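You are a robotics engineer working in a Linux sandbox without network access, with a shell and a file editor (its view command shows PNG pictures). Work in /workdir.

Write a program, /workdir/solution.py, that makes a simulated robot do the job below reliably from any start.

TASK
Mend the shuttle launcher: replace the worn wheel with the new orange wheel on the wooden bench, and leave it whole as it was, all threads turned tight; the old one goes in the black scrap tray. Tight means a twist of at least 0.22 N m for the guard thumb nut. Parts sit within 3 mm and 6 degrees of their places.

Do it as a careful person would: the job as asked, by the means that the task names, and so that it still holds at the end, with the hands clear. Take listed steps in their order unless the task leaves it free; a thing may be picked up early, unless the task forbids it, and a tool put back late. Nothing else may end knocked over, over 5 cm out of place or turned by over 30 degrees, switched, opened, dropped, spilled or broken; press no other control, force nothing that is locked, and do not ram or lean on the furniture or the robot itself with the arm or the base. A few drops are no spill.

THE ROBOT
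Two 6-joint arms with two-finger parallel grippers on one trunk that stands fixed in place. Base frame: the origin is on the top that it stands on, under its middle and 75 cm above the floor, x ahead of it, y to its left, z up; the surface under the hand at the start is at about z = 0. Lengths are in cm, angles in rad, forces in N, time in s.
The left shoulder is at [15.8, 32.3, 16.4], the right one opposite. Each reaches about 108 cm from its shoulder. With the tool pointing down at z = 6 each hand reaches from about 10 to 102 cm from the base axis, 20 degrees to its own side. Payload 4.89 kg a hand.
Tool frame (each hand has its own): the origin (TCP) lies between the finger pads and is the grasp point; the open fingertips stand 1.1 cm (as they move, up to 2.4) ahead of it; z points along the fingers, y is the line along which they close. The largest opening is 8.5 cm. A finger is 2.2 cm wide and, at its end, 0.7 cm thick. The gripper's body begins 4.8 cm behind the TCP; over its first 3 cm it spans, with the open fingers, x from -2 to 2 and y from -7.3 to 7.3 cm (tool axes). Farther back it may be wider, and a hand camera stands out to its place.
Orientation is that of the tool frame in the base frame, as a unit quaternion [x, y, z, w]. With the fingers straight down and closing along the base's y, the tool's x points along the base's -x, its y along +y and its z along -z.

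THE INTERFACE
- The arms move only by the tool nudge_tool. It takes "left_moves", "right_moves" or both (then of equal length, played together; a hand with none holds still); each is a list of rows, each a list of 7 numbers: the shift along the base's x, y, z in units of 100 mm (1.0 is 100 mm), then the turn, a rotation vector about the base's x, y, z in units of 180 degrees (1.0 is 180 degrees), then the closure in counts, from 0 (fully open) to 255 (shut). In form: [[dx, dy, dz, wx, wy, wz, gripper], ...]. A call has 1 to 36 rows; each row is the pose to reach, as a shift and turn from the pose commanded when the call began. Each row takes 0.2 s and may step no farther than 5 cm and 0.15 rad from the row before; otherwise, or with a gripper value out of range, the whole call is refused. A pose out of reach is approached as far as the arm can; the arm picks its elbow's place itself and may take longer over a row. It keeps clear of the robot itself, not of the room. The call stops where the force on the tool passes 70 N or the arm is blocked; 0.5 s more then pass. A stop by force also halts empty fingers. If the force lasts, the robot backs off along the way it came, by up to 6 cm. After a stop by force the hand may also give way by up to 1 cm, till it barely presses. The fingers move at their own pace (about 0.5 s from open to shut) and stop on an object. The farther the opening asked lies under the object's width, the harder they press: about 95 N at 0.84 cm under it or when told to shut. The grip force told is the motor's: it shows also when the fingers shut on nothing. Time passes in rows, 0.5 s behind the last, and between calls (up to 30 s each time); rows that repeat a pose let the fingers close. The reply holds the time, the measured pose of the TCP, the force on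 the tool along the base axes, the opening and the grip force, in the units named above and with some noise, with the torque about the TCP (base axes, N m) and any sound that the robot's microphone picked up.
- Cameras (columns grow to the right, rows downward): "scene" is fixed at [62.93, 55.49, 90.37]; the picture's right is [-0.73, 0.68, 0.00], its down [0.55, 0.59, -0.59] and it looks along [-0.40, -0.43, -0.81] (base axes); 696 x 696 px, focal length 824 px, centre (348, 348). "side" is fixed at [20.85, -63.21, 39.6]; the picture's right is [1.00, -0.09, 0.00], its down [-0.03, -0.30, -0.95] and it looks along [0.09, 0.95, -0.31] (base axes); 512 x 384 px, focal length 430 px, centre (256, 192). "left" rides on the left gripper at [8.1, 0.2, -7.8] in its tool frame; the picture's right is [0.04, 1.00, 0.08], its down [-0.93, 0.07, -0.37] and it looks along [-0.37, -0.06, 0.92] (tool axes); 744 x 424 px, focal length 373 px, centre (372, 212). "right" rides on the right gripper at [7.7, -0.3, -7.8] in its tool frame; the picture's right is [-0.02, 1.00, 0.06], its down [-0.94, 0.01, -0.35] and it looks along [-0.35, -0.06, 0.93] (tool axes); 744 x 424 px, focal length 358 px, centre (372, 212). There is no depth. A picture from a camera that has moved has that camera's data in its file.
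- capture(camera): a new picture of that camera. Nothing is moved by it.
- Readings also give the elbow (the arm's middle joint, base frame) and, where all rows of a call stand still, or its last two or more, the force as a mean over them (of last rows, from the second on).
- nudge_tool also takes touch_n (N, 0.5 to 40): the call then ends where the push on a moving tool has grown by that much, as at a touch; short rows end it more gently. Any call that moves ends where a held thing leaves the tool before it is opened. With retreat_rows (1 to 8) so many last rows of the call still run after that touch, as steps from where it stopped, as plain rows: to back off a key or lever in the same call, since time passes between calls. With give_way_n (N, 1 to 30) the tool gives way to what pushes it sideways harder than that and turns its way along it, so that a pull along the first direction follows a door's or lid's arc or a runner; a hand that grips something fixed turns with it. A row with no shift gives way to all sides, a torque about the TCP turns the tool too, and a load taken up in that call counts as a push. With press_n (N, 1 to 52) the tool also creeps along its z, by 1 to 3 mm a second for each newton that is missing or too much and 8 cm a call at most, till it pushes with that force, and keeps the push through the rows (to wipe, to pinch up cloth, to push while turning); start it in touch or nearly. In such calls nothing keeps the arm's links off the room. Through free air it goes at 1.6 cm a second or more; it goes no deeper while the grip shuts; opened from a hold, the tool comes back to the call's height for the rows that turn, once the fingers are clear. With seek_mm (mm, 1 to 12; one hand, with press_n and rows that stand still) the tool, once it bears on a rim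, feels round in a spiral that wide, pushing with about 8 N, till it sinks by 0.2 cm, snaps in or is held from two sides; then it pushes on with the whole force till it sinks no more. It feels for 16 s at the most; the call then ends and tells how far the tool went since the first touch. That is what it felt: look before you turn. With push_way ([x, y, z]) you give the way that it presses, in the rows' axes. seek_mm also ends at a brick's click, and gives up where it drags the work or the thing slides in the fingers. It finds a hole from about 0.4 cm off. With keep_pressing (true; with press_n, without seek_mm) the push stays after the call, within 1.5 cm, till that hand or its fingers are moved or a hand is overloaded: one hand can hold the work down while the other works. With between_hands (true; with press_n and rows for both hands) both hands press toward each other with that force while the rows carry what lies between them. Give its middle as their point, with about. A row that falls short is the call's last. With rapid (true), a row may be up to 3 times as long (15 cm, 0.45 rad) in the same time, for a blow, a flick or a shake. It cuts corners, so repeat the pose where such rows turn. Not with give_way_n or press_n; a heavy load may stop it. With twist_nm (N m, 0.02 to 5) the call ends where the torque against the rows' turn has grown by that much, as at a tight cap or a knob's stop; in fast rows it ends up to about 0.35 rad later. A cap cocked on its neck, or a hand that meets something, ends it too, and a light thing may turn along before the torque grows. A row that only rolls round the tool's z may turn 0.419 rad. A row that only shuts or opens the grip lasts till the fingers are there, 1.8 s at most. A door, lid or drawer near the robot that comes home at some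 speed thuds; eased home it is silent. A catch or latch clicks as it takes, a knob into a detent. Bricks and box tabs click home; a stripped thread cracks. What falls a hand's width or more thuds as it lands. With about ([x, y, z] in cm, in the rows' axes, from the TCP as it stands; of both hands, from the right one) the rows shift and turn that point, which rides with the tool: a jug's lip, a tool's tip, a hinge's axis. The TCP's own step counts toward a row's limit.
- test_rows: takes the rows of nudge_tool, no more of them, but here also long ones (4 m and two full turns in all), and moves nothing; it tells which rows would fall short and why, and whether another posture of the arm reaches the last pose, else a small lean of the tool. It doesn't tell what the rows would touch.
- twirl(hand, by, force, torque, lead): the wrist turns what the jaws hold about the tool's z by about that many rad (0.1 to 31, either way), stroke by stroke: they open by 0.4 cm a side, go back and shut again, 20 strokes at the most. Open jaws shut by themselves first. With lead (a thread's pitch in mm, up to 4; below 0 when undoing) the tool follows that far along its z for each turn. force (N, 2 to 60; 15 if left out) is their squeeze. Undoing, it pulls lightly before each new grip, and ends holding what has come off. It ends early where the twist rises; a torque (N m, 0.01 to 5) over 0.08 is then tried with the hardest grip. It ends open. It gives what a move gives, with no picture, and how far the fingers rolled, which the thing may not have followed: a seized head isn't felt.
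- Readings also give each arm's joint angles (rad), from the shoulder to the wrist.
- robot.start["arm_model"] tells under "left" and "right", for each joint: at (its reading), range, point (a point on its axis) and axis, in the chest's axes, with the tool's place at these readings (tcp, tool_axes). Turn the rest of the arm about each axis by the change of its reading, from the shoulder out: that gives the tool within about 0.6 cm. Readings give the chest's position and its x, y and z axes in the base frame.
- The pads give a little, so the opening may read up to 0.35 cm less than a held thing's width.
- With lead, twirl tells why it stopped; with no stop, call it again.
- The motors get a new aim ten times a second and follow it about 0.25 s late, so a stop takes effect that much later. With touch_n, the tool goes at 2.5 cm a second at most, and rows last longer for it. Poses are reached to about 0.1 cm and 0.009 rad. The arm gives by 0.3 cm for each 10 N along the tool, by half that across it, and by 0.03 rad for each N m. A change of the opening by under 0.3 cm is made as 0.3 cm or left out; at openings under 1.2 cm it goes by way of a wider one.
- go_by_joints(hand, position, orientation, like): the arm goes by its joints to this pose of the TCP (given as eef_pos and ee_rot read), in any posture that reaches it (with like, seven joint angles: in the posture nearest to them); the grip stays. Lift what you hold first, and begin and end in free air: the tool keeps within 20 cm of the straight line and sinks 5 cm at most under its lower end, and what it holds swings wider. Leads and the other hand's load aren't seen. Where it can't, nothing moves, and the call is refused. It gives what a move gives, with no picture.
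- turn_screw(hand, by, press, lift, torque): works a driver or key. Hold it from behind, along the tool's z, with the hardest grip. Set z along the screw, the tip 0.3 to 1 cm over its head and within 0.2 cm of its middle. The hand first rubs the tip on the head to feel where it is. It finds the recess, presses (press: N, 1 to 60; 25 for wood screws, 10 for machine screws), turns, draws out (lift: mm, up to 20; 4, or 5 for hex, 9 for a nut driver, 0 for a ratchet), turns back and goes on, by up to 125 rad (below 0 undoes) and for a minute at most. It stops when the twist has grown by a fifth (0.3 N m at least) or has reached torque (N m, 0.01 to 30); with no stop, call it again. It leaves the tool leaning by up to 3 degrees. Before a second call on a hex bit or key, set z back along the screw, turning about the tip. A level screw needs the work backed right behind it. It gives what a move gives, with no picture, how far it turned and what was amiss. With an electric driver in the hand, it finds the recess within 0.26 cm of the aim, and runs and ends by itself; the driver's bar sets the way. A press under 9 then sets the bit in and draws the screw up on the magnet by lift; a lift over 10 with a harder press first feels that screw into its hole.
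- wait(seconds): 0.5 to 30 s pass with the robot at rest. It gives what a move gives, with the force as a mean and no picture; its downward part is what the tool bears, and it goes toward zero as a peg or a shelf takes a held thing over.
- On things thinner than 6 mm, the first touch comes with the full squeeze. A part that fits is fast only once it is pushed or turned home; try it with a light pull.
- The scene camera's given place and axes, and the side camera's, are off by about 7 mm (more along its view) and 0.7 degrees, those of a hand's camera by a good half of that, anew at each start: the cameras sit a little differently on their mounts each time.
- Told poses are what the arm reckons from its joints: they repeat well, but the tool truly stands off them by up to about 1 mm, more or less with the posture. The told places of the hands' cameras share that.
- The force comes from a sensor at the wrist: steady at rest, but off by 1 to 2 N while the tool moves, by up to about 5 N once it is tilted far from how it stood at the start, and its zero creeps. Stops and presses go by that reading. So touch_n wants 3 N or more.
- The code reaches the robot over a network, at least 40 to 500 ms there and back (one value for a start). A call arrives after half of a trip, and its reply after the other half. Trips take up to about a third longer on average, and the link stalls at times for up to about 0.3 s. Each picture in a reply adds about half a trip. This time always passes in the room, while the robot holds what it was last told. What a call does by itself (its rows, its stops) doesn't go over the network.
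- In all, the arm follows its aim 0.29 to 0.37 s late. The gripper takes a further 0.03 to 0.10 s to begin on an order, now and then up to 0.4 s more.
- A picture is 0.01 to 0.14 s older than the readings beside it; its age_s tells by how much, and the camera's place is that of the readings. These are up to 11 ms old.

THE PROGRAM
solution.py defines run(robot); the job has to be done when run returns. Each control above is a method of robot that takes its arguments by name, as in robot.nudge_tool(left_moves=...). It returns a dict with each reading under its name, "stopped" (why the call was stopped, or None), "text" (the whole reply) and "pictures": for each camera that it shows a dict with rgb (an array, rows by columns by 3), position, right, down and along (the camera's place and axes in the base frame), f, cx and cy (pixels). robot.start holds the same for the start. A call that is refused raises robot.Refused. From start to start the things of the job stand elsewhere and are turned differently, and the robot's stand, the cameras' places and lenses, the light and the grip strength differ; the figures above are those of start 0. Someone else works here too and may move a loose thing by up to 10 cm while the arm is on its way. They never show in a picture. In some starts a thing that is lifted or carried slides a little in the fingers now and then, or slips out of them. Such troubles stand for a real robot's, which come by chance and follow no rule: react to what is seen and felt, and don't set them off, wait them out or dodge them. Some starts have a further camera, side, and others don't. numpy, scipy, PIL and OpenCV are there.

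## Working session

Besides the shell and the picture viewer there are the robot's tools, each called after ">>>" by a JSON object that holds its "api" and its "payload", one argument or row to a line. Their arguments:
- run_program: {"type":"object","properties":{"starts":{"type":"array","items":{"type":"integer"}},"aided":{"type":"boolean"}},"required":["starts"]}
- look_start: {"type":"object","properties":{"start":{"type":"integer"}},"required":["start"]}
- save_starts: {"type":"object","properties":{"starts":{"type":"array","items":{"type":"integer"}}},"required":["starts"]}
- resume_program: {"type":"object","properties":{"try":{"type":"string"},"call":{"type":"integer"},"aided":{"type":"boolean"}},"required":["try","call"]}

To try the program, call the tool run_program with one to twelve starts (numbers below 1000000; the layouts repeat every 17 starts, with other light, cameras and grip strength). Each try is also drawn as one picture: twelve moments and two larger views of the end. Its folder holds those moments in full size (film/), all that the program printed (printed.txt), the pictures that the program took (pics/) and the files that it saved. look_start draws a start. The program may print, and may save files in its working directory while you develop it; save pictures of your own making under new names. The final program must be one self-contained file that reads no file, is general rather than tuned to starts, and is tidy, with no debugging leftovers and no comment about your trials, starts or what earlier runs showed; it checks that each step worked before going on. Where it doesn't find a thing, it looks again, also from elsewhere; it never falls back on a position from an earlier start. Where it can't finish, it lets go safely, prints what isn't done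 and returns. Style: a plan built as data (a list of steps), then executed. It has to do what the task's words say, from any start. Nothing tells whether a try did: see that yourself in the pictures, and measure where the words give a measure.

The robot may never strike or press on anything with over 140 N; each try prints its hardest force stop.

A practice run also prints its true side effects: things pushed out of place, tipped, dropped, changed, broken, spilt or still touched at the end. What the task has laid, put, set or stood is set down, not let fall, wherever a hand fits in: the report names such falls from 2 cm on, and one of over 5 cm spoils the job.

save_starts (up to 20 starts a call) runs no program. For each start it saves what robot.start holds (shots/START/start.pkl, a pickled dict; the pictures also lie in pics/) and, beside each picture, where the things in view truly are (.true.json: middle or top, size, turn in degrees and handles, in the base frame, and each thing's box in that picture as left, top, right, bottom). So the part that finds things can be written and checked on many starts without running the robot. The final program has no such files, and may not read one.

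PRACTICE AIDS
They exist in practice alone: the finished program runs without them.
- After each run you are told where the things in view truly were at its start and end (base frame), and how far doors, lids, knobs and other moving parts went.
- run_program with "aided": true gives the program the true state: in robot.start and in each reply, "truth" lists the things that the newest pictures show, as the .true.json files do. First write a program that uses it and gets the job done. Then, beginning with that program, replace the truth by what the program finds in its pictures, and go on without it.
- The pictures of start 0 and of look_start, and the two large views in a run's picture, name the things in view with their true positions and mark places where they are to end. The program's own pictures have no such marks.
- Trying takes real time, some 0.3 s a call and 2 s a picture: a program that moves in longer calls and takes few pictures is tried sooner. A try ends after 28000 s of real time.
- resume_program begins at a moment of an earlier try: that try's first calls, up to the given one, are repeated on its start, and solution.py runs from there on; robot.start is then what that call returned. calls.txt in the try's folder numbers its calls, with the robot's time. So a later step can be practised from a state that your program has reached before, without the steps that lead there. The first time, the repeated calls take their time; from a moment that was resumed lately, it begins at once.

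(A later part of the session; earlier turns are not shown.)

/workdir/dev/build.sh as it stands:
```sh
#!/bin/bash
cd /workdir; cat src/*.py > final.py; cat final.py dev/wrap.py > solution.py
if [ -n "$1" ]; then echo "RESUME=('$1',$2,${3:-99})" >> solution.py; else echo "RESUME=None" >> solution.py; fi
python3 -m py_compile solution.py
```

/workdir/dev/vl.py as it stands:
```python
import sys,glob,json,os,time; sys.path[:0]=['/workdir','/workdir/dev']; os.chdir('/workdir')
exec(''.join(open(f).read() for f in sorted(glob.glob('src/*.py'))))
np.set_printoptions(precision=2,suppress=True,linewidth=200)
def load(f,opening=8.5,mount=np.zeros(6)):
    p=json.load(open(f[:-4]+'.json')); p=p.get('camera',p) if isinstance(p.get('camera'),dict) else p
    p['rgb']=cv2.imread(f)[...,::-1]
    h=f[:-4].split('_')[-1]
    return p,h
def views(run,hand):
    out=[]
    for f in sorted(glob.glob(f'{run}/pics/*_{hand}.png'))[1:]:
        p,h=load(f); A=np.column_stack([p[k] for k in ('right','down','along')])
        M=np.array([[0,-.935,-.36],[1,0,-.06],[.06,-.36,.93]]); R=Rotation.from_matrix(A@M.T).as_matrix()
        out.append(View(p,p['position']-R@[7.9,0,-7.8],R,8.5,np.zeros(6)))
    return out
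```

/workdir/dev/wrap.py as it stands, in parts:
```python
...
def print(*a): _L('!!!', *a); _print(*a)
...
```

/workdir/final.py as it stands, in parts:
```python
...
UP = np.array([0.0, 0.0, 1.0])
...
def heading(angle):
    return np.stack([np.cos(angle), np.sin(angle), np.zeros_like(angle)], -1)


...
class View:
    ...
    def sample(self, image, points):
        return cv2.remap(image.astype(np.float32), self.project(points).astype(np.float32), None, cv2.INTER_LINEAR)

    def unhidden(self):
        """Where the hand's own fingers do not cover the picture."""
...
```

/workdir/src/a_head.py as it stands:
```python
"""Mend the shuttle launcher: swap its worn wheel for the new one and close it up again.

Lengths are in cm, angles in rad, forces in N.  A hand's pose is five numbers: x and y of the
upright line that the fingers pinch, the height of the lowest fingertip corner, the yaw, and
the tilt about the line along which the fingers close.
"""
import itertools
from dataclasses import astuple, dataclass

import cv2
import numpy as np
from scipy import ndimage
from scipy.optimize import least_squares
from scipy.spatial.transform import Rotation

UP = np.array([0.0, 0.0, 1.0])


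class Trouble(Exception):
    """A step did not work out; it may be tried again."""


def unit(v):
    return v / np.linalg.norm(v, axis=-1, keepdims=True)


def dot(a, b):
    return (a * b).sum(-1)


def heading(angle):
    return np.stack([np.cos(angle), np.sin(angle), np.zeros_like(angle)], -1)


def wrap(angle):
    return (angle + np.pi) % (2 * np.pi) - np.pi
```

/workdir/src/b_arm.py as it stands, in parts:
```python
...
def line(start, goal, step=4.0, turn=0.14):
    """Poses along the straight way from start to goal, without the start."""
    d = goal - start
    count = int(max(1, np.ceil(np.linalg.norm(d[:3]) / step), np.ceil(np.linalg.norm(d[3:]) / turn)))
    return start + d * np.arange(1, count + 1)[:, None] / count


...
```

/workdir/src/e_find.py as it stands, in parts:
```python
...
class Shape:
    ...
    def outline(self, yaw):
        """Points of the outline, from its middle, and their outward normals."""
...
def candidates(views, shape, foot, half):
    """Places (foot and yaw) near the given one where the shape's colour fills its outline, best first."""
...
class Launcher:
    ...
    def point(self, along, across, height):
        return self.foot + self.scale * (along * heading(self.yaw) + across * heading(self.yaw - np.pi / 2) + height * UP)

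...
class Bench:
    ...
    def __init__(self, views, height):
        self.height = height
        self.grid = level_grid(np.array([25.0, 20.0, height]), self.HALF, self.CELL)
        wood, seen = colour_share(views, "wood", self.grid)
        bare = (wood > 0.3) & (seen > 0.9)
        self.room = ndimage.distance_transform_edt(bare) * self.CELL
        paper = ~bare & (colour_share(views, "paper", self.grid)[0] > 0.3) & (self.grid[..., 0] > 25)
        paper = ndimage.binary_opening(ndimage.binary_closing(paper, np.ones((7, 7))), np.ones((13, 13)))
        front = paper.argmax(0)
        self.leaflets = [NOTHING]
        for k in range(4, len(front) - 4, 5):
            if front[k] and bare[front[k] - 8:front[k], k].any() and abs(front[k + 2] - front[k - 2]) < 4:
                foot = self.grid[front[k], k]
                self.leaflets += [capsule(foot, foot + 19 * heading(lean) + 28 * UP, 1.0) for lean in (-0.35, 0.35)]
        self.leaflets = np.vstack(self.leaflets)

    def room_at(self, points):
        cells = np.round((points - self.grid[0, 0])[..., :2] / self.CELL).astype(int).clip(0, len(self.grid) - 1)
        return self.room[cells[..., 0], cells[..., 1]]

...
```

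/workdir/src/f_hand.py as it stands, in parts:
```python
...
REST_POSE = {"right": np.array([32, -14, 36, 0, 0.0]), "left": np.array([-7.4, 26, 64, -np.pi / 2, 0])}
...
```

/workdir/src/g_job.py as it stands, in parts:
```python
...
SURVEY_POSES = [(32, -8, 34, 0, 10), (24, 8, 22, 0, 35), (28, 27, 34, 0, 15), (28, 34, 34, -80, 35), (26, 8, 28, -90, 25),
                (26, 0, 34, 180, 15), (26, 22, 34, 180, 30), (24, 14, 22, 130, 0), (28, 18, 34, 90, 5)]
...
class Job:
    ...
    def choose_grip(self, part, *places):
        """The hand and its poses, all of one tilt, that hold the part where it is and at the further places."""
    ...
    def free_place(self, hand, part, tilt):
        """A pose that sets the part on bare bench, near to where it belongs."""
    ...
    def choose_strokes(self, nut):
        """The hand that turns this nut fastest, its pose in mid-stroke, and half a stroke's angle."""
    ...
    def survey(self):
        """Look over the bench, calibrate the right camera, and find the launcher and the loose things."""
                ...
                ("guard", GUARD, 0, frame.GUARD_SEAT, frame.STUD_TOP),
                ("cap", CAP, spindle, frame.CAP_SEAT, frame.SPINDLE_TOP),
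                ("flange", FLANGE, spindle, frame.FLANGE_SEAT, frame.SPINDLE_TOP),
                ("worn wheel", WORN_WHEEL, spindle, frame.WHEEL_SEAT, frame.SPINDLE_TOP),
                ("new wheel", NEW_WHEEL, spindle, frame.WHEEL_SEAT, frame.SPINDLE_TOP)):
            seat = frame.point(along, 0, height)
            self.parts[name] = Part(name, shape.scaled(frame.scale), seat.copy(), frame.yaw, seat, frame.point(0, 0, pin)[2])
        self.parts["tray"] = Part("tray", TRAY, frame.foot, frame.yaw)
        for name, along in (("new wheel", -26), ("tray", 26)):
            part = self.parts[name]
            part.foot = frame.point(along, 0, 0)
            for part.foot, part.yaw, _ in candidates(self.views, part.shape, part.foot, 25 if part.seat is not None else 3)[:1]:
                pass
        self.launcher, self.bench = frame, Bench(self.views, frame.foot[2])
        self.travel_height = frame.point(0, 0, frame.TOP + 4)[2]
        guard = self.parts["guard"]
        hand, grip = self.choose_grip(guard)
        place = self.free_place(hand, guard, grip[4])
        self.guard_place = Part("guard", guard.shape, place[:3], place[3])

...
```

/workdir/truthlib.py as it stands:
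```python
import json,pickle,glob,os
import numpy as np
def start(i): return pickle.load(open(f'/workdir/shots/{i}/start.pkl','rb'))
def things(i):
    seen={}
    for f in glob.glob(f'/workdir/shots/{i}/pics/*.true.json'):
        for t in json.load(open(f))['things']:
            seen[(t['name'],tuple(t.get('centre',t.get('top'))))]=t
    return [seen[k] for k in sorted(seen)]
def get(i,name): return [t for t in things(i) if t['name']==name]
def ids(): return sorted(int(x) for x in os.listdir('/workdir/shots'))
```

```bash
cd /workdir && cat > .gitignore <<E
runs
shots
v
pics
start0
__pycache__
E
git add -A >/dev/null; git commit -qm draft; ls runs; ls runs/017_start113 runs/017_start113/pics; cat dev/t3.py | head -30; nproc; free -g
```

```text
003_start0
004_start0
005_start0
006_start0
007_start0
008_start0
009_start5
010_start0
011_start0
012_start0
013_start0
014_start0
015_start0
016_start102
016_start107
016_start113
016_start115
017_start120
017_start121
017_start123
017_start125
017_start128
017_start131
017_start133
017_start134
017_start135
import sys; sys.path[:0]=['/workdir','/workdir/dev']
exec(''.join(open('src/'+f).read() for f in ('a_head.py','b_arm.py','c_hand.py')))
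import truthlib as T
np.set_printoptions(precision=1,suppress=True,linewidth=200)
def alltruth(i,name):
    o=[]
    for k in [k for k in T.ids() if k%17==i]:
        for t in T.get(k,name):
            c=np.array(t.get('centre',t.get('top')))
            if all(np.linalg.norm(c-u['c'])>2 for u in o): o.append(dict(t,c=c))
    return o
class Job:
    def __init__(s,i):
        s.readings=T.start(0); s.left,s.right=Hand(s,'left'),Hand(s,'right'); s.left.other,s.right.other=s.right,s.left
        s.left.pose,s.right.pose=REST_POSE['left'],REST_POSE['right']
        g=alltruth(i,'wheel guard')[0]; s.s=g['size'][0]/30; s.al=heading(np.radians(g['yaw']+180)); s.ac=np.cross(s.al,UP)
        s.o=g['c']-UP*11.27*s.s; s.guard=True
        L=[]
        for t in alltruth(i,'leaflet'):
            w,d,h=t['size']; a=heading(np.radians(t['yaw'])); n=heading(np.radians(t['yaw']+90))
            for f in np.linspace(-.5,.5,8): c=t['c']+f*(n*d+UP*h); L.append(capsule(c-a*w/2,c+a*w/2,1))
        s.tall_things=np.array(L).reshape(-1,7)
    def P(s,a,c,h): return s.o+s.s*(a*s.al+c*s.ac+h*UP)
    def obstacles(s):
        P=s.P; L=[capsule(P(a,0,3),P(a,0,10.8),1.0) for a in(-13.5,13.5)]+[capsule(P(-11,0,.5),P(11,0,.5),4.7*s.s)]
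        if s.guard: L+=[capsule(P(-13.5,0,8.2),P(13.5,0,8.2),2.45*s.s),capsule(P(-2.5,0,11.8),P(2.5,0,11.8),.9)]
        return np.vstack([L,s.tall_things])
    def high_points(s):
        P=s.P; L=[P(a,-1.5,12.2) for a in(-13.5,13.5)]
        if s.guard: L+=[P(a,-2.4,10.65) for a in np.arange(-15,15.1,1)]+[P(a,-.8,12.65) for a in range(-3,4)]
2
               total        used        free      shared  buff/cache   available
Mem:               3           0           3           0           0           3
Swap:              0           0           0bash: git: command not found
bash: git: command not found
ls: cannot access 'runs/017_start113': No such file or directory
ls: cannot access 'runs/017_start113/pics': No such file or directory
```

View /workdir/start0/pics/000_scene.png

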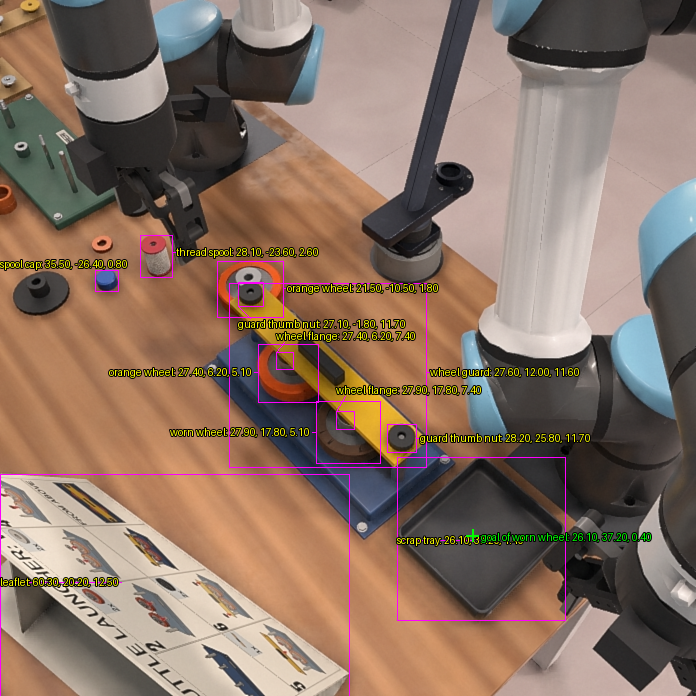

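```bash
cd /workdir && rm .gitignore; mkdir -p bak && cp -r src bak/src0
cat > dev/tr.py <<'E'
import truthlib as T, numpy as np
def alltruth(i,name=None):
    o=[]
    for k in [k for k in T.ids() if k%17==i]:
        for t in T.things(k):
            if name and t['name']!=name: continue
            c=np.array(t.get('centre',t.get('top')))
            if all(np.linalg.norm(c-u['c'])>2 or u['name']!=t['name'] for u in o): o.append(dict(t,c=c))
    return o
E
cat > dev/t9.py <<'E'
exec(open('/workdir/dev/vl.py').read())
import truthlib as T, tr
def mkjob(run):
    class R: start=T.start(0); Refused=KeyError
    job=Job(R()); vs=views(run,'right'); it=iter(vs)
    job.right.travel=lambda *a:None; job.right.capture=lambda:next(it)
    job.left.pose,job.right.pose=REST_POSE['left'],REST_POSE['right']
    global SURVEY_POSES; SURVEY_POSES=[(0,0,0,0,0)]*len(vs)
    job.survey(); return job
def px(b,p): c=(np.array(p)-b.grid[0,0])[:2]/b.CELL*3; return int(c[1]),int(c[0])
if __name__=='__main__':
  ims=[]
  for run in sys.argv[1:]:
    t=time.time(); job=mkjob(run); b=job.bench; i=int(run.split('start')[1])%17
    print(run,i,'t',round(time.time()-t,1),'new',job.parts['new wheel'].foot,'tray',job.parts['tray'].foot,[t['c'] for t in tr.alltruth(i,'scrap tray')])
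    acc=0;n=0
    for v in job.views:
        u=v.sample(v.unhidden(),b.grid); acc=acc+v.sample(v.rgb,b.grid)*u[...,None]; n=n+u
    im=(acc/np.maximum(n,1)[...,None]); im[b.room>0]=im[b.room>0]*0.7+[0,70,0]
    im=cv2.resize(im.astype(np.uint8),None,fx=3,fy=3,interpolation=0)
    for c in b.leaflets: cv2.line(im,px(b,c[:3]),px(b,c[3:6]),(0,0,255),1)
    for l in tr.alltruth(i,'leaflet'):
        w,d,h=l['size']; a=heading(np.radians(l['yaw'])); n=heading(np.radians(l['yaw']+90))
        cv2.polylines(im,[np.array([px(b,l['c']+s*a*w/2+u*n*d/2) for s,u in((1,1),(1,-1),(-1,-1),(-1,1))])],True,(255,0,255))
    for name in ('right nut','left nut','guard','cap','flange'):
        p=job.parts[name]; t=time.time()
        if 'nut' in name: hand,g,half=job.choose_strokes(p)
        else: hand,g=job.choose_grip(p); half=0
        pl=job.free_place(hand,p,g[4]); p.foot,p.yaw=pl[:3]-p.shape.grip_height*UP,pl[3]
        print('  ',name,hand.name,np.degrees([g[3],g[4],2*half]).round(),pl[:2],np.degrees(pl[3]).round(),round(time.time()-t,1))
        cv2.polylines(im,[np.array([px(b,p.foot+q) for q in p.shape.outline(p.yaw)[0]])],True,(255,255,255))
    hand,g,pl=job.choose_grip(job.parts['worn wheel'],(job.parts['tray'].foot+0.4*UP,0.)); print('   scrap',hand.name,np.degrees([g[3],g[4],pl[3]]))
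    w=job.parts['new wheel']; hand,g,pl=job.choose_grip(w,(w.seat,0.)); print('   new',hand.name,np.degrees([g[3],g[4],pl[3]]))
    ims.append(im[130:650,60:])
  while len(ims)%2: ims.append(ims[0]*0)
  cv2.imwrite('v/a.jpg',np.vstack([np.hstack(ims[k:k+2]) for k in range(0,len(ims),2)])[...,::-1])
E
python3 dev/t9.py runs/017_start120 runs/017_start121 runs/017_start123 runs/017_start125 runs/017_start128 runs/017_start131
```

```text
runs/017_start120 1 t 4.2 new [20.62 23.06 -0.61] tray [23.08 70.18 -0.61] []
   right nut right [ 62.   0. 335.] [30.5 18. ] 10.0 0.6
   left nut left [150. -35. 100.] [39.5 63. ] 190.0 0.4
   guard right [-89.  10.   0.] [39.5 24. ] -89.0 0.3
   cap right [-80.  20.   0.] [ 8. 24.] -20.0 0.3
   flange right [-80.  20.   0.] [11. 15.] 20.0 0.3
   scrap left [-10.  30. -20.]
   new right [-60.  20. -80.]
runs/017_start121 2 t 3.8 new [23.4   7.6  -0.03] tray [19.66 62.4  -0.03] [array([21. , 62. ,  1.3])]
   right nut right [ 62.   0. 335.] [33.5 13.5] 60.0 0.6
   left nut right [100. -30. 100.] [ 6.5 24. ] 140.0 0.6
   guard right [-85.   0.   0.] [41. 36.] -85.0 0.3
   cap right [-10.   0.   0.] [12.5 16.5] 0.0 0.3
   flange right [-80.   0.   0.] [14.  25.5] -30.0 0.3
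   scrap left [20. 30. 20.]
   new right [  0.   0. -40.]
runs/017_start123 4 t 4.1 new [29.95 19.71  0.03] tray [33.97 78.43  0.03] []
   right nut right [ 62.   0. 335.] [17.  22.5] 0.0 0.6
   left nut left [-30.  20. 160.] [47. 66.] -60.0 0.4
   guard right [-93.  20.   0.] [44. 42.] -93.0 0.2
   cap right [-80.  30.   0.] [ 8. 24.] -20.0 0.3
   flange right [-90.  30.   0.] [42.5 18. ] -90.0 0.3
   scrap left [-30.  10. -80.]
   new right [  0.  30. -80.]
runs/017_start125 6 t 3.9 new [ 23.03 -15.41  -0.33] tray [26.08 35.84 -0.33] [array([26. , 35.6,  1. ])]
   right nut right [ 48.   0. 335.] [ 8.  19.5] 0.0 1.0
   left nut right [ 62.   0. 335.] [ 0.5 25.5] 60.0 0.7
   guard right [88.  0.  0.] [ 38. -12.] -82.0 0.3
   cap right [-20.   0.   0.] [36.5  9. ] 0.0 0.4
   flange right [-60.   0.   0.] [11.  13.5] 0.0 0.5
   scrap right [-40.   0.   0.]
   new right [50. 10. 30.]
runs/017_start128 9 t 4.4 new [ 2.91 19.28 -0.47] tray [23.61 68.14 -0.47] []
   right nut right [ 62.   0. 335.] [24.5 16.5] 50.0 0.7
   left nut right [103. -35.  65.] [15.5 16.5] 110.0 0.6
   guard right [-85.  30.   0.] [38. 48.] -95.0 0.3
   cap right [20.  0.  0.] [35. 18.] -10.0 0.3
   flange right [130.   0.   0.] [12.5 22.5] 0.0 0.4
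   scrap left [ 20.  30. -20.]
   new right [ 0. 10. 30.]
runs/017_start131 12 t 4.2 new [ 24.75 -12.77  -0.19] tray [24.16 39.61 -0.19] [array([23.6, 39.3,  1.2])]
   right nut right [ 48.   0. 335.] [ 12.5 -10.5] -10.0 0.6
   left nut right [ 65.   0. 340.] [ 6.5 24. ] 40.0 0.6
   guard right [-86.   0.   0.] [ 45.5 -16.5] -36.0 0.3
   cap right [70.  0.  0.] [-2.5 22.5] 0.0 0.4
   flange right [70.  0.  0.] [ 60.5 -13.5] 0.0 0.8
   scrap right [-30.   0.  40.]
   new right [-10.  10. -20.]
```

View /workdir/v/a.jpg

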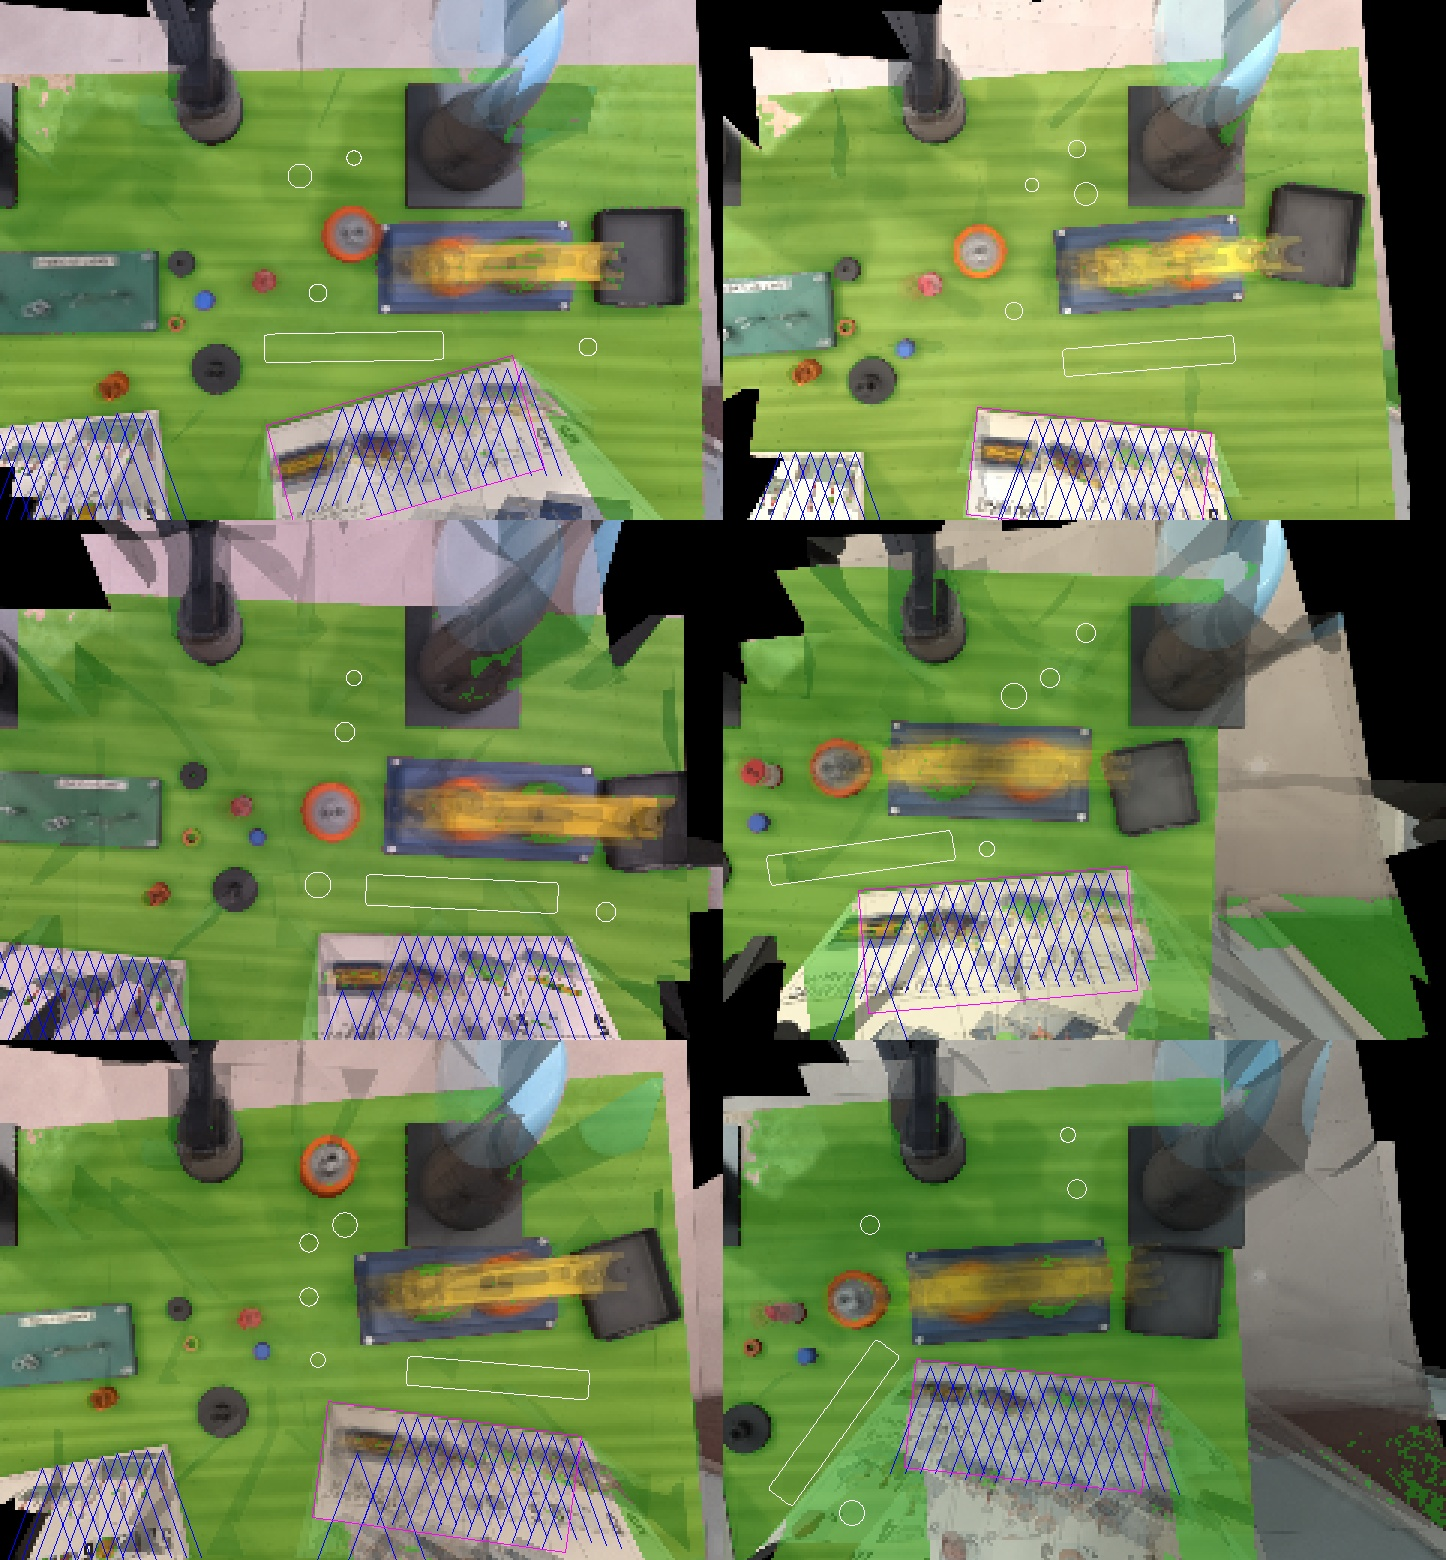

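```bash
cd /workdir && python3 - <<'E'
import re
def sub(f,a,b):
    s=open(f).read(); assert s.count(a)==1,(f,a,s.count(a)); open(f,'w').write(s.replace(a,b))
sub('src/e_find.py',"paper = ndimage.binary_opening(ndimage.binary_closing(paper, np.ones((7, 7))), np.ones((13, 13)))","paper = ndimage.binary_closing(ndimage.binary_opening(paper, np.ones((2, 5))), np.ones((15, 9)))\n        paper = ndimage.binary_opening(paper & ~bare, np.ones((13, 13)))")
sub('src/e_find.py',"    def room_at(self, points):","    def avoid(self, point):\n        self.room = np.minimum(self.room, np.linalg.norm((self.grid - point)[..., :2], axis=-1))\n\n    def room_at(self, points):")
sub('src/g_job.py','''        for name, along in (("new wheel", -26), ("tray", 26)):
            part = self.parts[name]
            part.foot = frame.point(along, 0, 0)
            for part.foot, part.yaw, _ in candidates(self.views, part.shape, part.foot, 25 if part.seat is not None else 3)[:1]:
                pass
''','''        for name, along, spread in (("new wheel", -26, 25), ("tray", 26, 3)):
            part, beside = self.parts[name], frame.point(along, 0, 0)
            found = candidates(self.views, part.shape, beside, spread)
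            part.foot, part.yaw = found[0][:2] if found else (beside, frame.yaw)
''')
E
cat > dev/ed.py <<'E'
def sub(f,a,b):
    s=open(f).read(); assert s.count(a)==1,(f,a,s.count(a)); open(f,'w').write(s.replace(a,b))
def between(f,a,b,new):
    s=open(f).read(); assert s.count(a)==1,(f,a,s.count(a)); i=s.index(a); j=s.index(b,i+len(a)); open(f,'w').write(s[:i]+new+s[j:])
A,B,D,E,F,G=['/workdir/src/'+n+'.py' for n in ('a_head','b_arm','d_view','e_find','f_hand','g_job')]
E
dev/build.sh
```

```text
(no output)
```

>>> {"api": "run_program", "payload": {
  "starts": [0,2],
  "aided": true
}}

```text
start 0: the program ran to its end; ended at 875 s after 466 calls; force stops 0; side effects: none; picture: runs/018_start0/film.png
truly, at the start (base frame, cm): wheel guard middle [27.6, 12.0, 11.6], turned -92.0 degrees; orange wheel middle [21.5, -10.5, 1.8], turned 129.0 degrees; wheel flange middle [27.9, 17.8, 7.4], turned -92.0 degrees; orange wheel middle [27.4, 6.2, 5.1], turned -92.0 degrees; wheel flange middle [27.4, 6.2, 7.4], turned -92.0 degrees; guard thumb nut middle [28.2, 25.8, 11.7], turned -92.0 degrees; guard thumb nut middle [27.1, -1.8, 11.7], turned -92.0 degrees; worn wheel middle [27.9, 17.8, 5.1], turned -92.0 degrees; black scrap tray top [26.1, 37.2, 0.4], turned -90.0 degrees; leaflet middle [60.3, 20.2, 12.5], turned -79.0 degrees; light switch rocker middle [78.5, 60.1, 44.3], turned to 7.0 degrees (shut -7.0, open 7.0); scrap tray middle [26.1, 37.2, 1.4], turned -90.0 degrees; thread spool middle [28.1, -23.6, 2.6], turned 106.0 degrees; spool cap middle [35.5, -26.4, 0.8], turned 80.0 degrees
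truly, at the end (base frame, cm): wheel guard middle [27.7, 11.9, 11.6], turned -93.0 degrees; orange wheel middle [27.9, 17.8, 5.1], turned 139.0 degrees; wheel flange middle [27.9, 17.8, 7.4], turned -91.0 degrees; orange wheel middle [27.4, 6.2, 5.1], turned -92.0 degrees; wheel flange middle [27.4, 6.2, 7.4], turned -92.0 degrees; guard thumb nut middle [28.2, 25.8, 11.7], turned -178.0 degrees; guard thumb nut middle [27.1, -1.8, 11.7], turned 153.0 degrees; worn wheel middle [26.1, 37.1, 2.2], turned -82.0 degrees; black scrap tray top [26.1, 37.3, 0.4], turned -90.0 degrees; thread spool middle [28.1, -23.6, 2.6], turned 106.0 degrees; spool cap middle [35.5, -26.4, 0.8], turned 80.0 degrees; bronze ring middle [31.8, -33.2, 0.4], turned 81.0 degrees; hand wheel middle [43.6, -31.1, 1.5], turned 93.0 degrees
truly, parts that move: light switch rocker turns from -7 (shut) to 7 (open) degrees: 7 at the start, 7 to 7 on the way, 7 at the end
take off cap: cannot find the cap
The launcher is mended.

start 2: the program ran to its end; ended at 610 s after 293 calls; force stops 0; side effects: none; picture: runs/018_start2/film.png
truly, at the start (base frame, cm): wheel guard middle [25.6, 35.7, 10.6], turned -85.0 degrees; orange wheel middle [25.1, 41.1, 4.6], turned -85.0 degrees; wheel flange middle [25.1, 41.1, 6.7], turned -85.0 degrees; orange wheel middle [23.5, 7.6, 1.6], turned -23.0 degrees; wheel flange middle [26.0, 30.3, 6.7], turned -85.0 degrees; spindle cap middle [25.1, 41.1, 8.0], turned -85.0 degrees; guard thumb nut middle [24.5, 48.5, 10.8], turned -85.0 degrees; spindle cap middle [26.0, 30.3, 8.0], turned -85.0 degrees; guard thumb nut middle [26.6, 22.8, 10.8], turned -85.0 degrees; worn wheel middle [26.0, 30.3, 4.6], turned -85.0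 degrees; thread spool middle [28.8, -0.5, 2.6], turned 131.0 degrees; spool cap middle [39.4, -4.6, 0.6], turned 129.0 degrees; hand wheel middle [44.8, -10.3, 1.3], turned 80.0 degrees; bronze ring middle [36.0, -14.6, 0.2], turned 129.0 degrees; spool seat middle [26.4, -14.3, 0.3], turned 86.0 degrees; cork chuck middle [43.1, -20.7, 1.2], turned 130.0 degrees
truly, at the end (base frame, cm): wheel guard middle [41.0, 36.2, 1.2], turned -86.0 degrees; orange wheel middle [25.1, 41.1, 4.6], turned -85.0 degrees; wheel flange middle [25.1, 41.1, 6.7], turned -85.0 degrees; orange wheel middle [23.5, 7.6, 1.6], turned -23.0 degrees; wheel flange middle [12.4, 16.6, 0.2], turned -116.0 degrees; spindle cap middle [25.1, 41.1, 8.0], turned -79.0 degrees; guard thumb nut middle [6.5, 23.9, 0.6], turned 3.0 degrees; guard thumb nut middle [35.0, 13.6, 0.6], turned -16.0 degrees; worn wheel middle [41.0, 5.9, 1.6], turned -115.0 degrees; black scrap tray top [21.0, 62.0, 0.3], turned -98.0 degrees; spool cap middle [39.4, -4.6, 0.6], turned 129.0 degrees; thread spool middle [28.8, -0.5, 2.6], turned 131.0 degrees; hand wheel middle [44.8, -10.3, 1.3], turned 80.0 degrees; leaflet middle [60.6, 26.0, 12.2], turned -96.0 degrees; spool seat middle [26.4, -14.3, 0.3], turned 86.0 degrees; cork chuck middle [43.1, -20.7, 1.2], turned 130.0 degrees
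take off cap: the cap slipped out of the fingers
scrap worn wheel: the left hand has no clear way
scrap worn wheel: the left hand has no clear way
scrap worn wheel: the left hand has no clear way
scrap worn wheel: the left hand has no clear way
scrap worn wheel: the worn wheel met something on its way down
Not done: scrap worn wheel, fit new wheel, fit flange, fit cap, press home cap, fit guard, screw on right nut, screw on left nut, stand clear
```

```bash
cd /workdir; grep -E "^===|!!!|SEEN|fit |mount" runs/018_start0/log.txt | grep -vE "^[0-9]" | cut -c1-170
```

```text
=== make room after call 0 real 0 cpu 0
=== survey after call 2 real 3 cpu 0
   mount -0.03,-0.43,-0.46 -0.18,0.25,0.18
   fit yellow 27.66,12.02,10.13 yaw 87.81 share 0.95 over -0.01
   fit yellow 27.66,12.02,10.13 yaw 87.81 share 0.95 over -0.01
=== unscrew right nut after call 20 real 26 cpu 5
   fit black 27.14,-1.81,10.95 yaw 0.00 share 0.94 over -0.02
   SEEN right nut 27.14,-1.81,10.95 shift 0.00,-0.03 [right nut off -0.04,0.01,-0.02 yaw -92.0 tilt 0]
=== unscrew left nut after call 66 real 136 cpu 6
   fit black 28.21,25.82,10.95 yaw -0.00 share 0.90 over -0.01
   SEEN left nut 28.21,25.82,10.95 shift 0.02,-0.00 [left nut off -0.01,-0.02,-0.02 yaw -92.0 tilt 0]
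=== take off guard after call 112 real 242 cpu 7
   fit yellow 27.67,11.97,10.13 yaw 87.82 share 1.00 over -0.01
   SEEN guard 27.67,11.97,10.13 shift 0.01,-0.05 [guard off -0.07,0.03,0.03 yaw -92.0 tilt 0]
=== take off cap after call 129 real 265 cpu 8
   fit red 27.79,18.13,7.83 yaw 0.00 share 0.50 over 0.26
   NOT SEEN cap 27.88,17.80,7.83 shift 0.00,0.00 [cap off 0.02,0.00,-0.00 yaw -92.0 tilt 0]
   fit red 27.74,17.78,0.06 yaw 0.00 share 0.86 over 0.30
   NOT SEEN cap 27.88,17.80,7.83 shift 0.12,0.00 [cap off 0.02,0.00,-0.00 yaw -92.0 tilt 0]
   fit red 27.33,7.24,0.06 yaw -0.00 share 0.88 over 0.30
   NOT SEEN cap 27.88,17.80,7.83 shift 0.72,14.04 [cap off 0.02,0.00,-0.00 yaw -92.0 tilt 0]
   fit red 28.11,5.87,0.06 yaw -0.00 share 0.90 over 0.29
   NOT SEEN cap 27.88,17.80,7.83 shift 2.72,10.20 [cap off 0.02,0.00,-0.00 yaw -92.0 tilt 0]
   NOT SEEN cap 27.88,17.80,7.83 shift -2.28,-3.48 [cap off 0.02,0.00,-0.00 yaw -92.0 tilt 0]
   NOT SEEN cap 27.88,17.80,7.83 shift -3.60,-5.28 [cap off 0.02,0.00,-0.00 yaw -92.0 tilt 0]
   fit red 26.48,5.96,0.06 yaw -0.00 share 0.83 over 0.30
   NOT SEEN cap 27.88,17.80,7.83 shift -1.92,10.08 [cap off 0.02,0.00,-0.00 yaw -92.0 tilt 0]
   fit red 26.96,17.75,0.06 yaw -0.00 share 0.90 over 0.30
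   NOT SEEN cap 27.88,17.80,7.83 shift -2.52,-0.12 [cap off 0.02,0.00,-0.00 yaw -92.0 tilt 0]
   fit red 26.50,7.11,0.06 yaw -0.00 share 0.56 over 0.22
   NOT SEEN cap 27.88,17.80,7.83 shift -1.80,13.68 [cap off 0.02,0.00,-0.00 yaw -92.0 tilt 0]
   NOT SEEN cap 27.88,17.80,7.83 shift 2.72,4.44 [cap off 0.02,0.00,-0.00 yaw -92.0 tilt 0]
   fit red 28.87,-23.10,0.06 yaw 0.00 share 0.49 over 0.01
   fit red 27.47,-23.86,0.06 yaw 0.00 share 0.47 over 0.04
   NOT SEEN cap 27.88,17.80,7.83 shift 0.60,41.44 
   mount 0.26,0.07,0.86 -0.18,0.09,-0.17
   fit red 28.04,17.93,0.06 yaw -0.00 share 0.88 over 0.31
   NOT SEEN cap 27.88,17.80,7.83 shift 0.24,0.00 [cap off 0.02,0.00,-0.00 yaw -92.0 tilt 0]
   fit red 27.52,7.32,0.06 yaw -0.00 share 0.75 over 0.31
   NOT SEEN cap 27.88,17.80,7.83 shift 0.72,14.28 [cap off 0.02,0.00,-0.00 yaw -92.0 tilt 0]
   NOT SEEN cap 27.88,17.80,7.83 shift 2.24,-3.60 [cap off 0.02,0.00,-0.00 yaw -92.0 tilt 0]
   NOT SEEN cap 27.88,17.80,7.83 shift 3.20,-5.64 [cap off 0.02,0.00,-0.00 yaw -92.0 tilt 0]
   fit red 28.16,5.85,0.06 yaw 0.00 share 0.57 over 0.31
   NOT SEEN cap 27.88,17.80,7.83 shift 2.72,10.20 [cap off 0.02,0.00,-0.00 yaw -92.0 tilt 0]
   NOT SEEN cap 27.88,17.80,7.83 shift -2.28,-3.72 [cap off 0.02,0.00,-0.00 yaw -92.0 tilt 0]
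   NOT SEEN cap 27.88,17.80,7.83 shift -3.60,-5.52 [cap off 0.02,0.00,-0.00 yaw -92.0 tilt 0]
   fit red 26.66,5.55,0.06 yaw -0.00 share 0.75 over 0.31
   NOT SEEN cap 27.88,17.80,7.83 shift -1.80,10.20 [cap off 0.02,0.00,-0.00 yaw -92.0 tilt 0]
   fit red 27.00,17.81,0.06 yaw 0.00 share 1.00 over 0.20
   NOT SEEN cap 27.88,17.80,7.83 shift -2.40,0.00 [cap off 0.02,0.00,-0.00 yaw -92.0 tilt 0]
   NOT SEEN cap 27.88,17.80,7.83 shift -1.80,13.92 [cap off 0.02,0.00,-0.00 yaw -92.0 tilt 0]
   NOT SEEN cap 27.88,17.80,7.83 shift -2.52,3.72 [cap off 0.02,0.00,-0.00 yaw -92.0 tilt 0]
   NOT SEEN cap 27.88,17.80,7.83 shift -3.84,5.52 [cap off 0.02,0.00,-0.00 yaw -92.0 tilt 0]
   NOT SEEN cap 27.88,17.80,7.83 shift 2.00,3.60 [cap off 0.02,0.00,-0.00 yaw -92.0 tilt 0]
   NOT SEEN cap 27.88,17.80,7.83 shift 2.96,5.64 [cap off 0.02,0.00,-0.00 yaw -92.0 tilt 0]
!!! take off cap: cannot find the cap
   fit red 27.91,17.78,7.83 yaw 0.00 share 0.72 over -0.02
   SEEN cap 27.91,17.78,7.83 shift 0.03,-0.02 [cap off -0.01,0.02,-0.00 yaw -92.0 tilt 0]
=== take off flange after call 238 real 388 cpu 15
=== scrap worn wheel after call 253 real 408 cpu 15
   SEEN tray 26.28,37.10,0.06 shift 0.30,-0.30 [tray off -0.18,0.10,-0.01 yaw -90.0 tilt 0]
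   fit brown 26.15,37.12,0.46 yaw -0.00 share 0.85 over -0.17
   NOT SEEN worn wheel 26.28,37.10,0.46 shift 0.00,0.00 [worn wheel off -0.18,-0.00,-0.10 yaw -82.0 tilt 0]
   fit brown 26.16,37.15,0.06 yaw -0.00 share 0.81 over -0.11
   SEEN worn wheel 26.16,37.15,0.06 shift -0.12,0.05 [worn wheel off -0.06,-0.05,0.30 yaw -82.0 tilt 0]
=== fit new wheel after call 276 real 440 cpu 16
   fit orange 21.47,-10.44,0.06 yaw -0.00 share 0.90 over -0.09
   SEEN new wheel 21.47,-10.44,0.06 shift -0.08,0.22 [new wheel off 0.03,-0.06,-0.10 yaw 129.0 tilt 0]
=== fit flange after call 294 real 469 cpu 17
   fit steel 14.02,25.54,0.06 yaw 0.00 share 1.00 over -0.05
   SEEN flange 14.02,25.54,0.06 shift 0.02,0.04 [flange off -0.02,-0.04,-0.06 yaw -102.0 tilt 0]
=== fit cap after call 312 real 505 cpu 18
   fit red 12.45,18.10,0.06 yaw -0.00 share 0.74 over -0.16
   NOT SEEN cap 12.50,18.00,0.06 shift 0.00,0.00 [cap off 0.00,0.10,-0.02 yaw -92.0 tilt 0]
   fit red 12.44,18.10,0.06 yaw -0.00 share 0.76 over -0.16
   NOT SEEN cap 12.50,18.00,0.06 shift 0.00,-0.12 [cap off 0.00,0.10,-0.02 yaw -92.0 tilt 0]
   NOT SEEN cap 12.50,18.00,0.06 shift -17.76,13.80 [cap off 0.00,0.10,-0.02 yaw -92.0 tilt 0]
   fit red 12.45,18.09,0.06 yaw 0.00 share 0.76 over -0.15
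   NOT SEEN cap 12.50,18.00,0.06 shift 0.08,-0.12 [cap off 0.00,0.10,-0.02 yaw -92.0 tilt 0]
   fit red 26.90,5.85,0.06 yaw -0.00 share 0.92 over 0.29
   NOT SEEN cap 12.50,18.00,0.06 shift -15.88,10.32 [cap off 0.00,0.10,-0.02 yaw -92.0 tilt 0]
   fit red 27.76,-22.58,0.06 yaw -0.00 share 0.44 over 0.03
   fit red 28.15,-24.22,0.06 yaw -0.00 share 0.49 over -0.02
   NOT SEEN cap 12.50,18.00,0.06 shift -16.48,43.20 
   fit red 12.34,18.12,0.06 yaw 0.00 share 0.83 over -0.12
   SEEN cap 12.34,18.12,0.06 shift -0.16,0.60 [cap off 0.16,-0.02,-0.02 yaw -92.0 tilt 0]
=== press home cap after call 350 real 549 cpu 20
=== fit guard after call 361 real 565 cpu 20
   fit yellow 42.42,4.49,0.06 yaw 87.79 share 1.00 over -0.02
   SEEN guard 42.42,4.49,0.06 shift -0.08,-0.01 [guard off -0.02,0.01,-0.09 yaw -92.0 tilt 0]
=== screw on right nut after call 379 real 584 cpu 21
   fit black 33.47,-14.99,0.06 yaw 0.00 share 1.00 over 0.00
   SEEN right nut 33.47,-14.99,0.06 shift -0.03,0.01 [right nut off -0.07,-0.01,-0.02 yaw 14.0 tilt 0]
=== screw on left nut after call 422 real 679 cpu 23
   fit black 41.01,33.05,0.06 yaw 0.00 share 0.93 over 0.00
   SEEN left nut 41.01,33.05,0.06 shift 0.01,0.05 [left nut off -0.01,-0.05,-0.02 yaw 33.0 tilt 0]
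=== stand clear after call 465 real 786 cpu 24
!!! The launcher is mended.
=== end real 788 cpu 24
```

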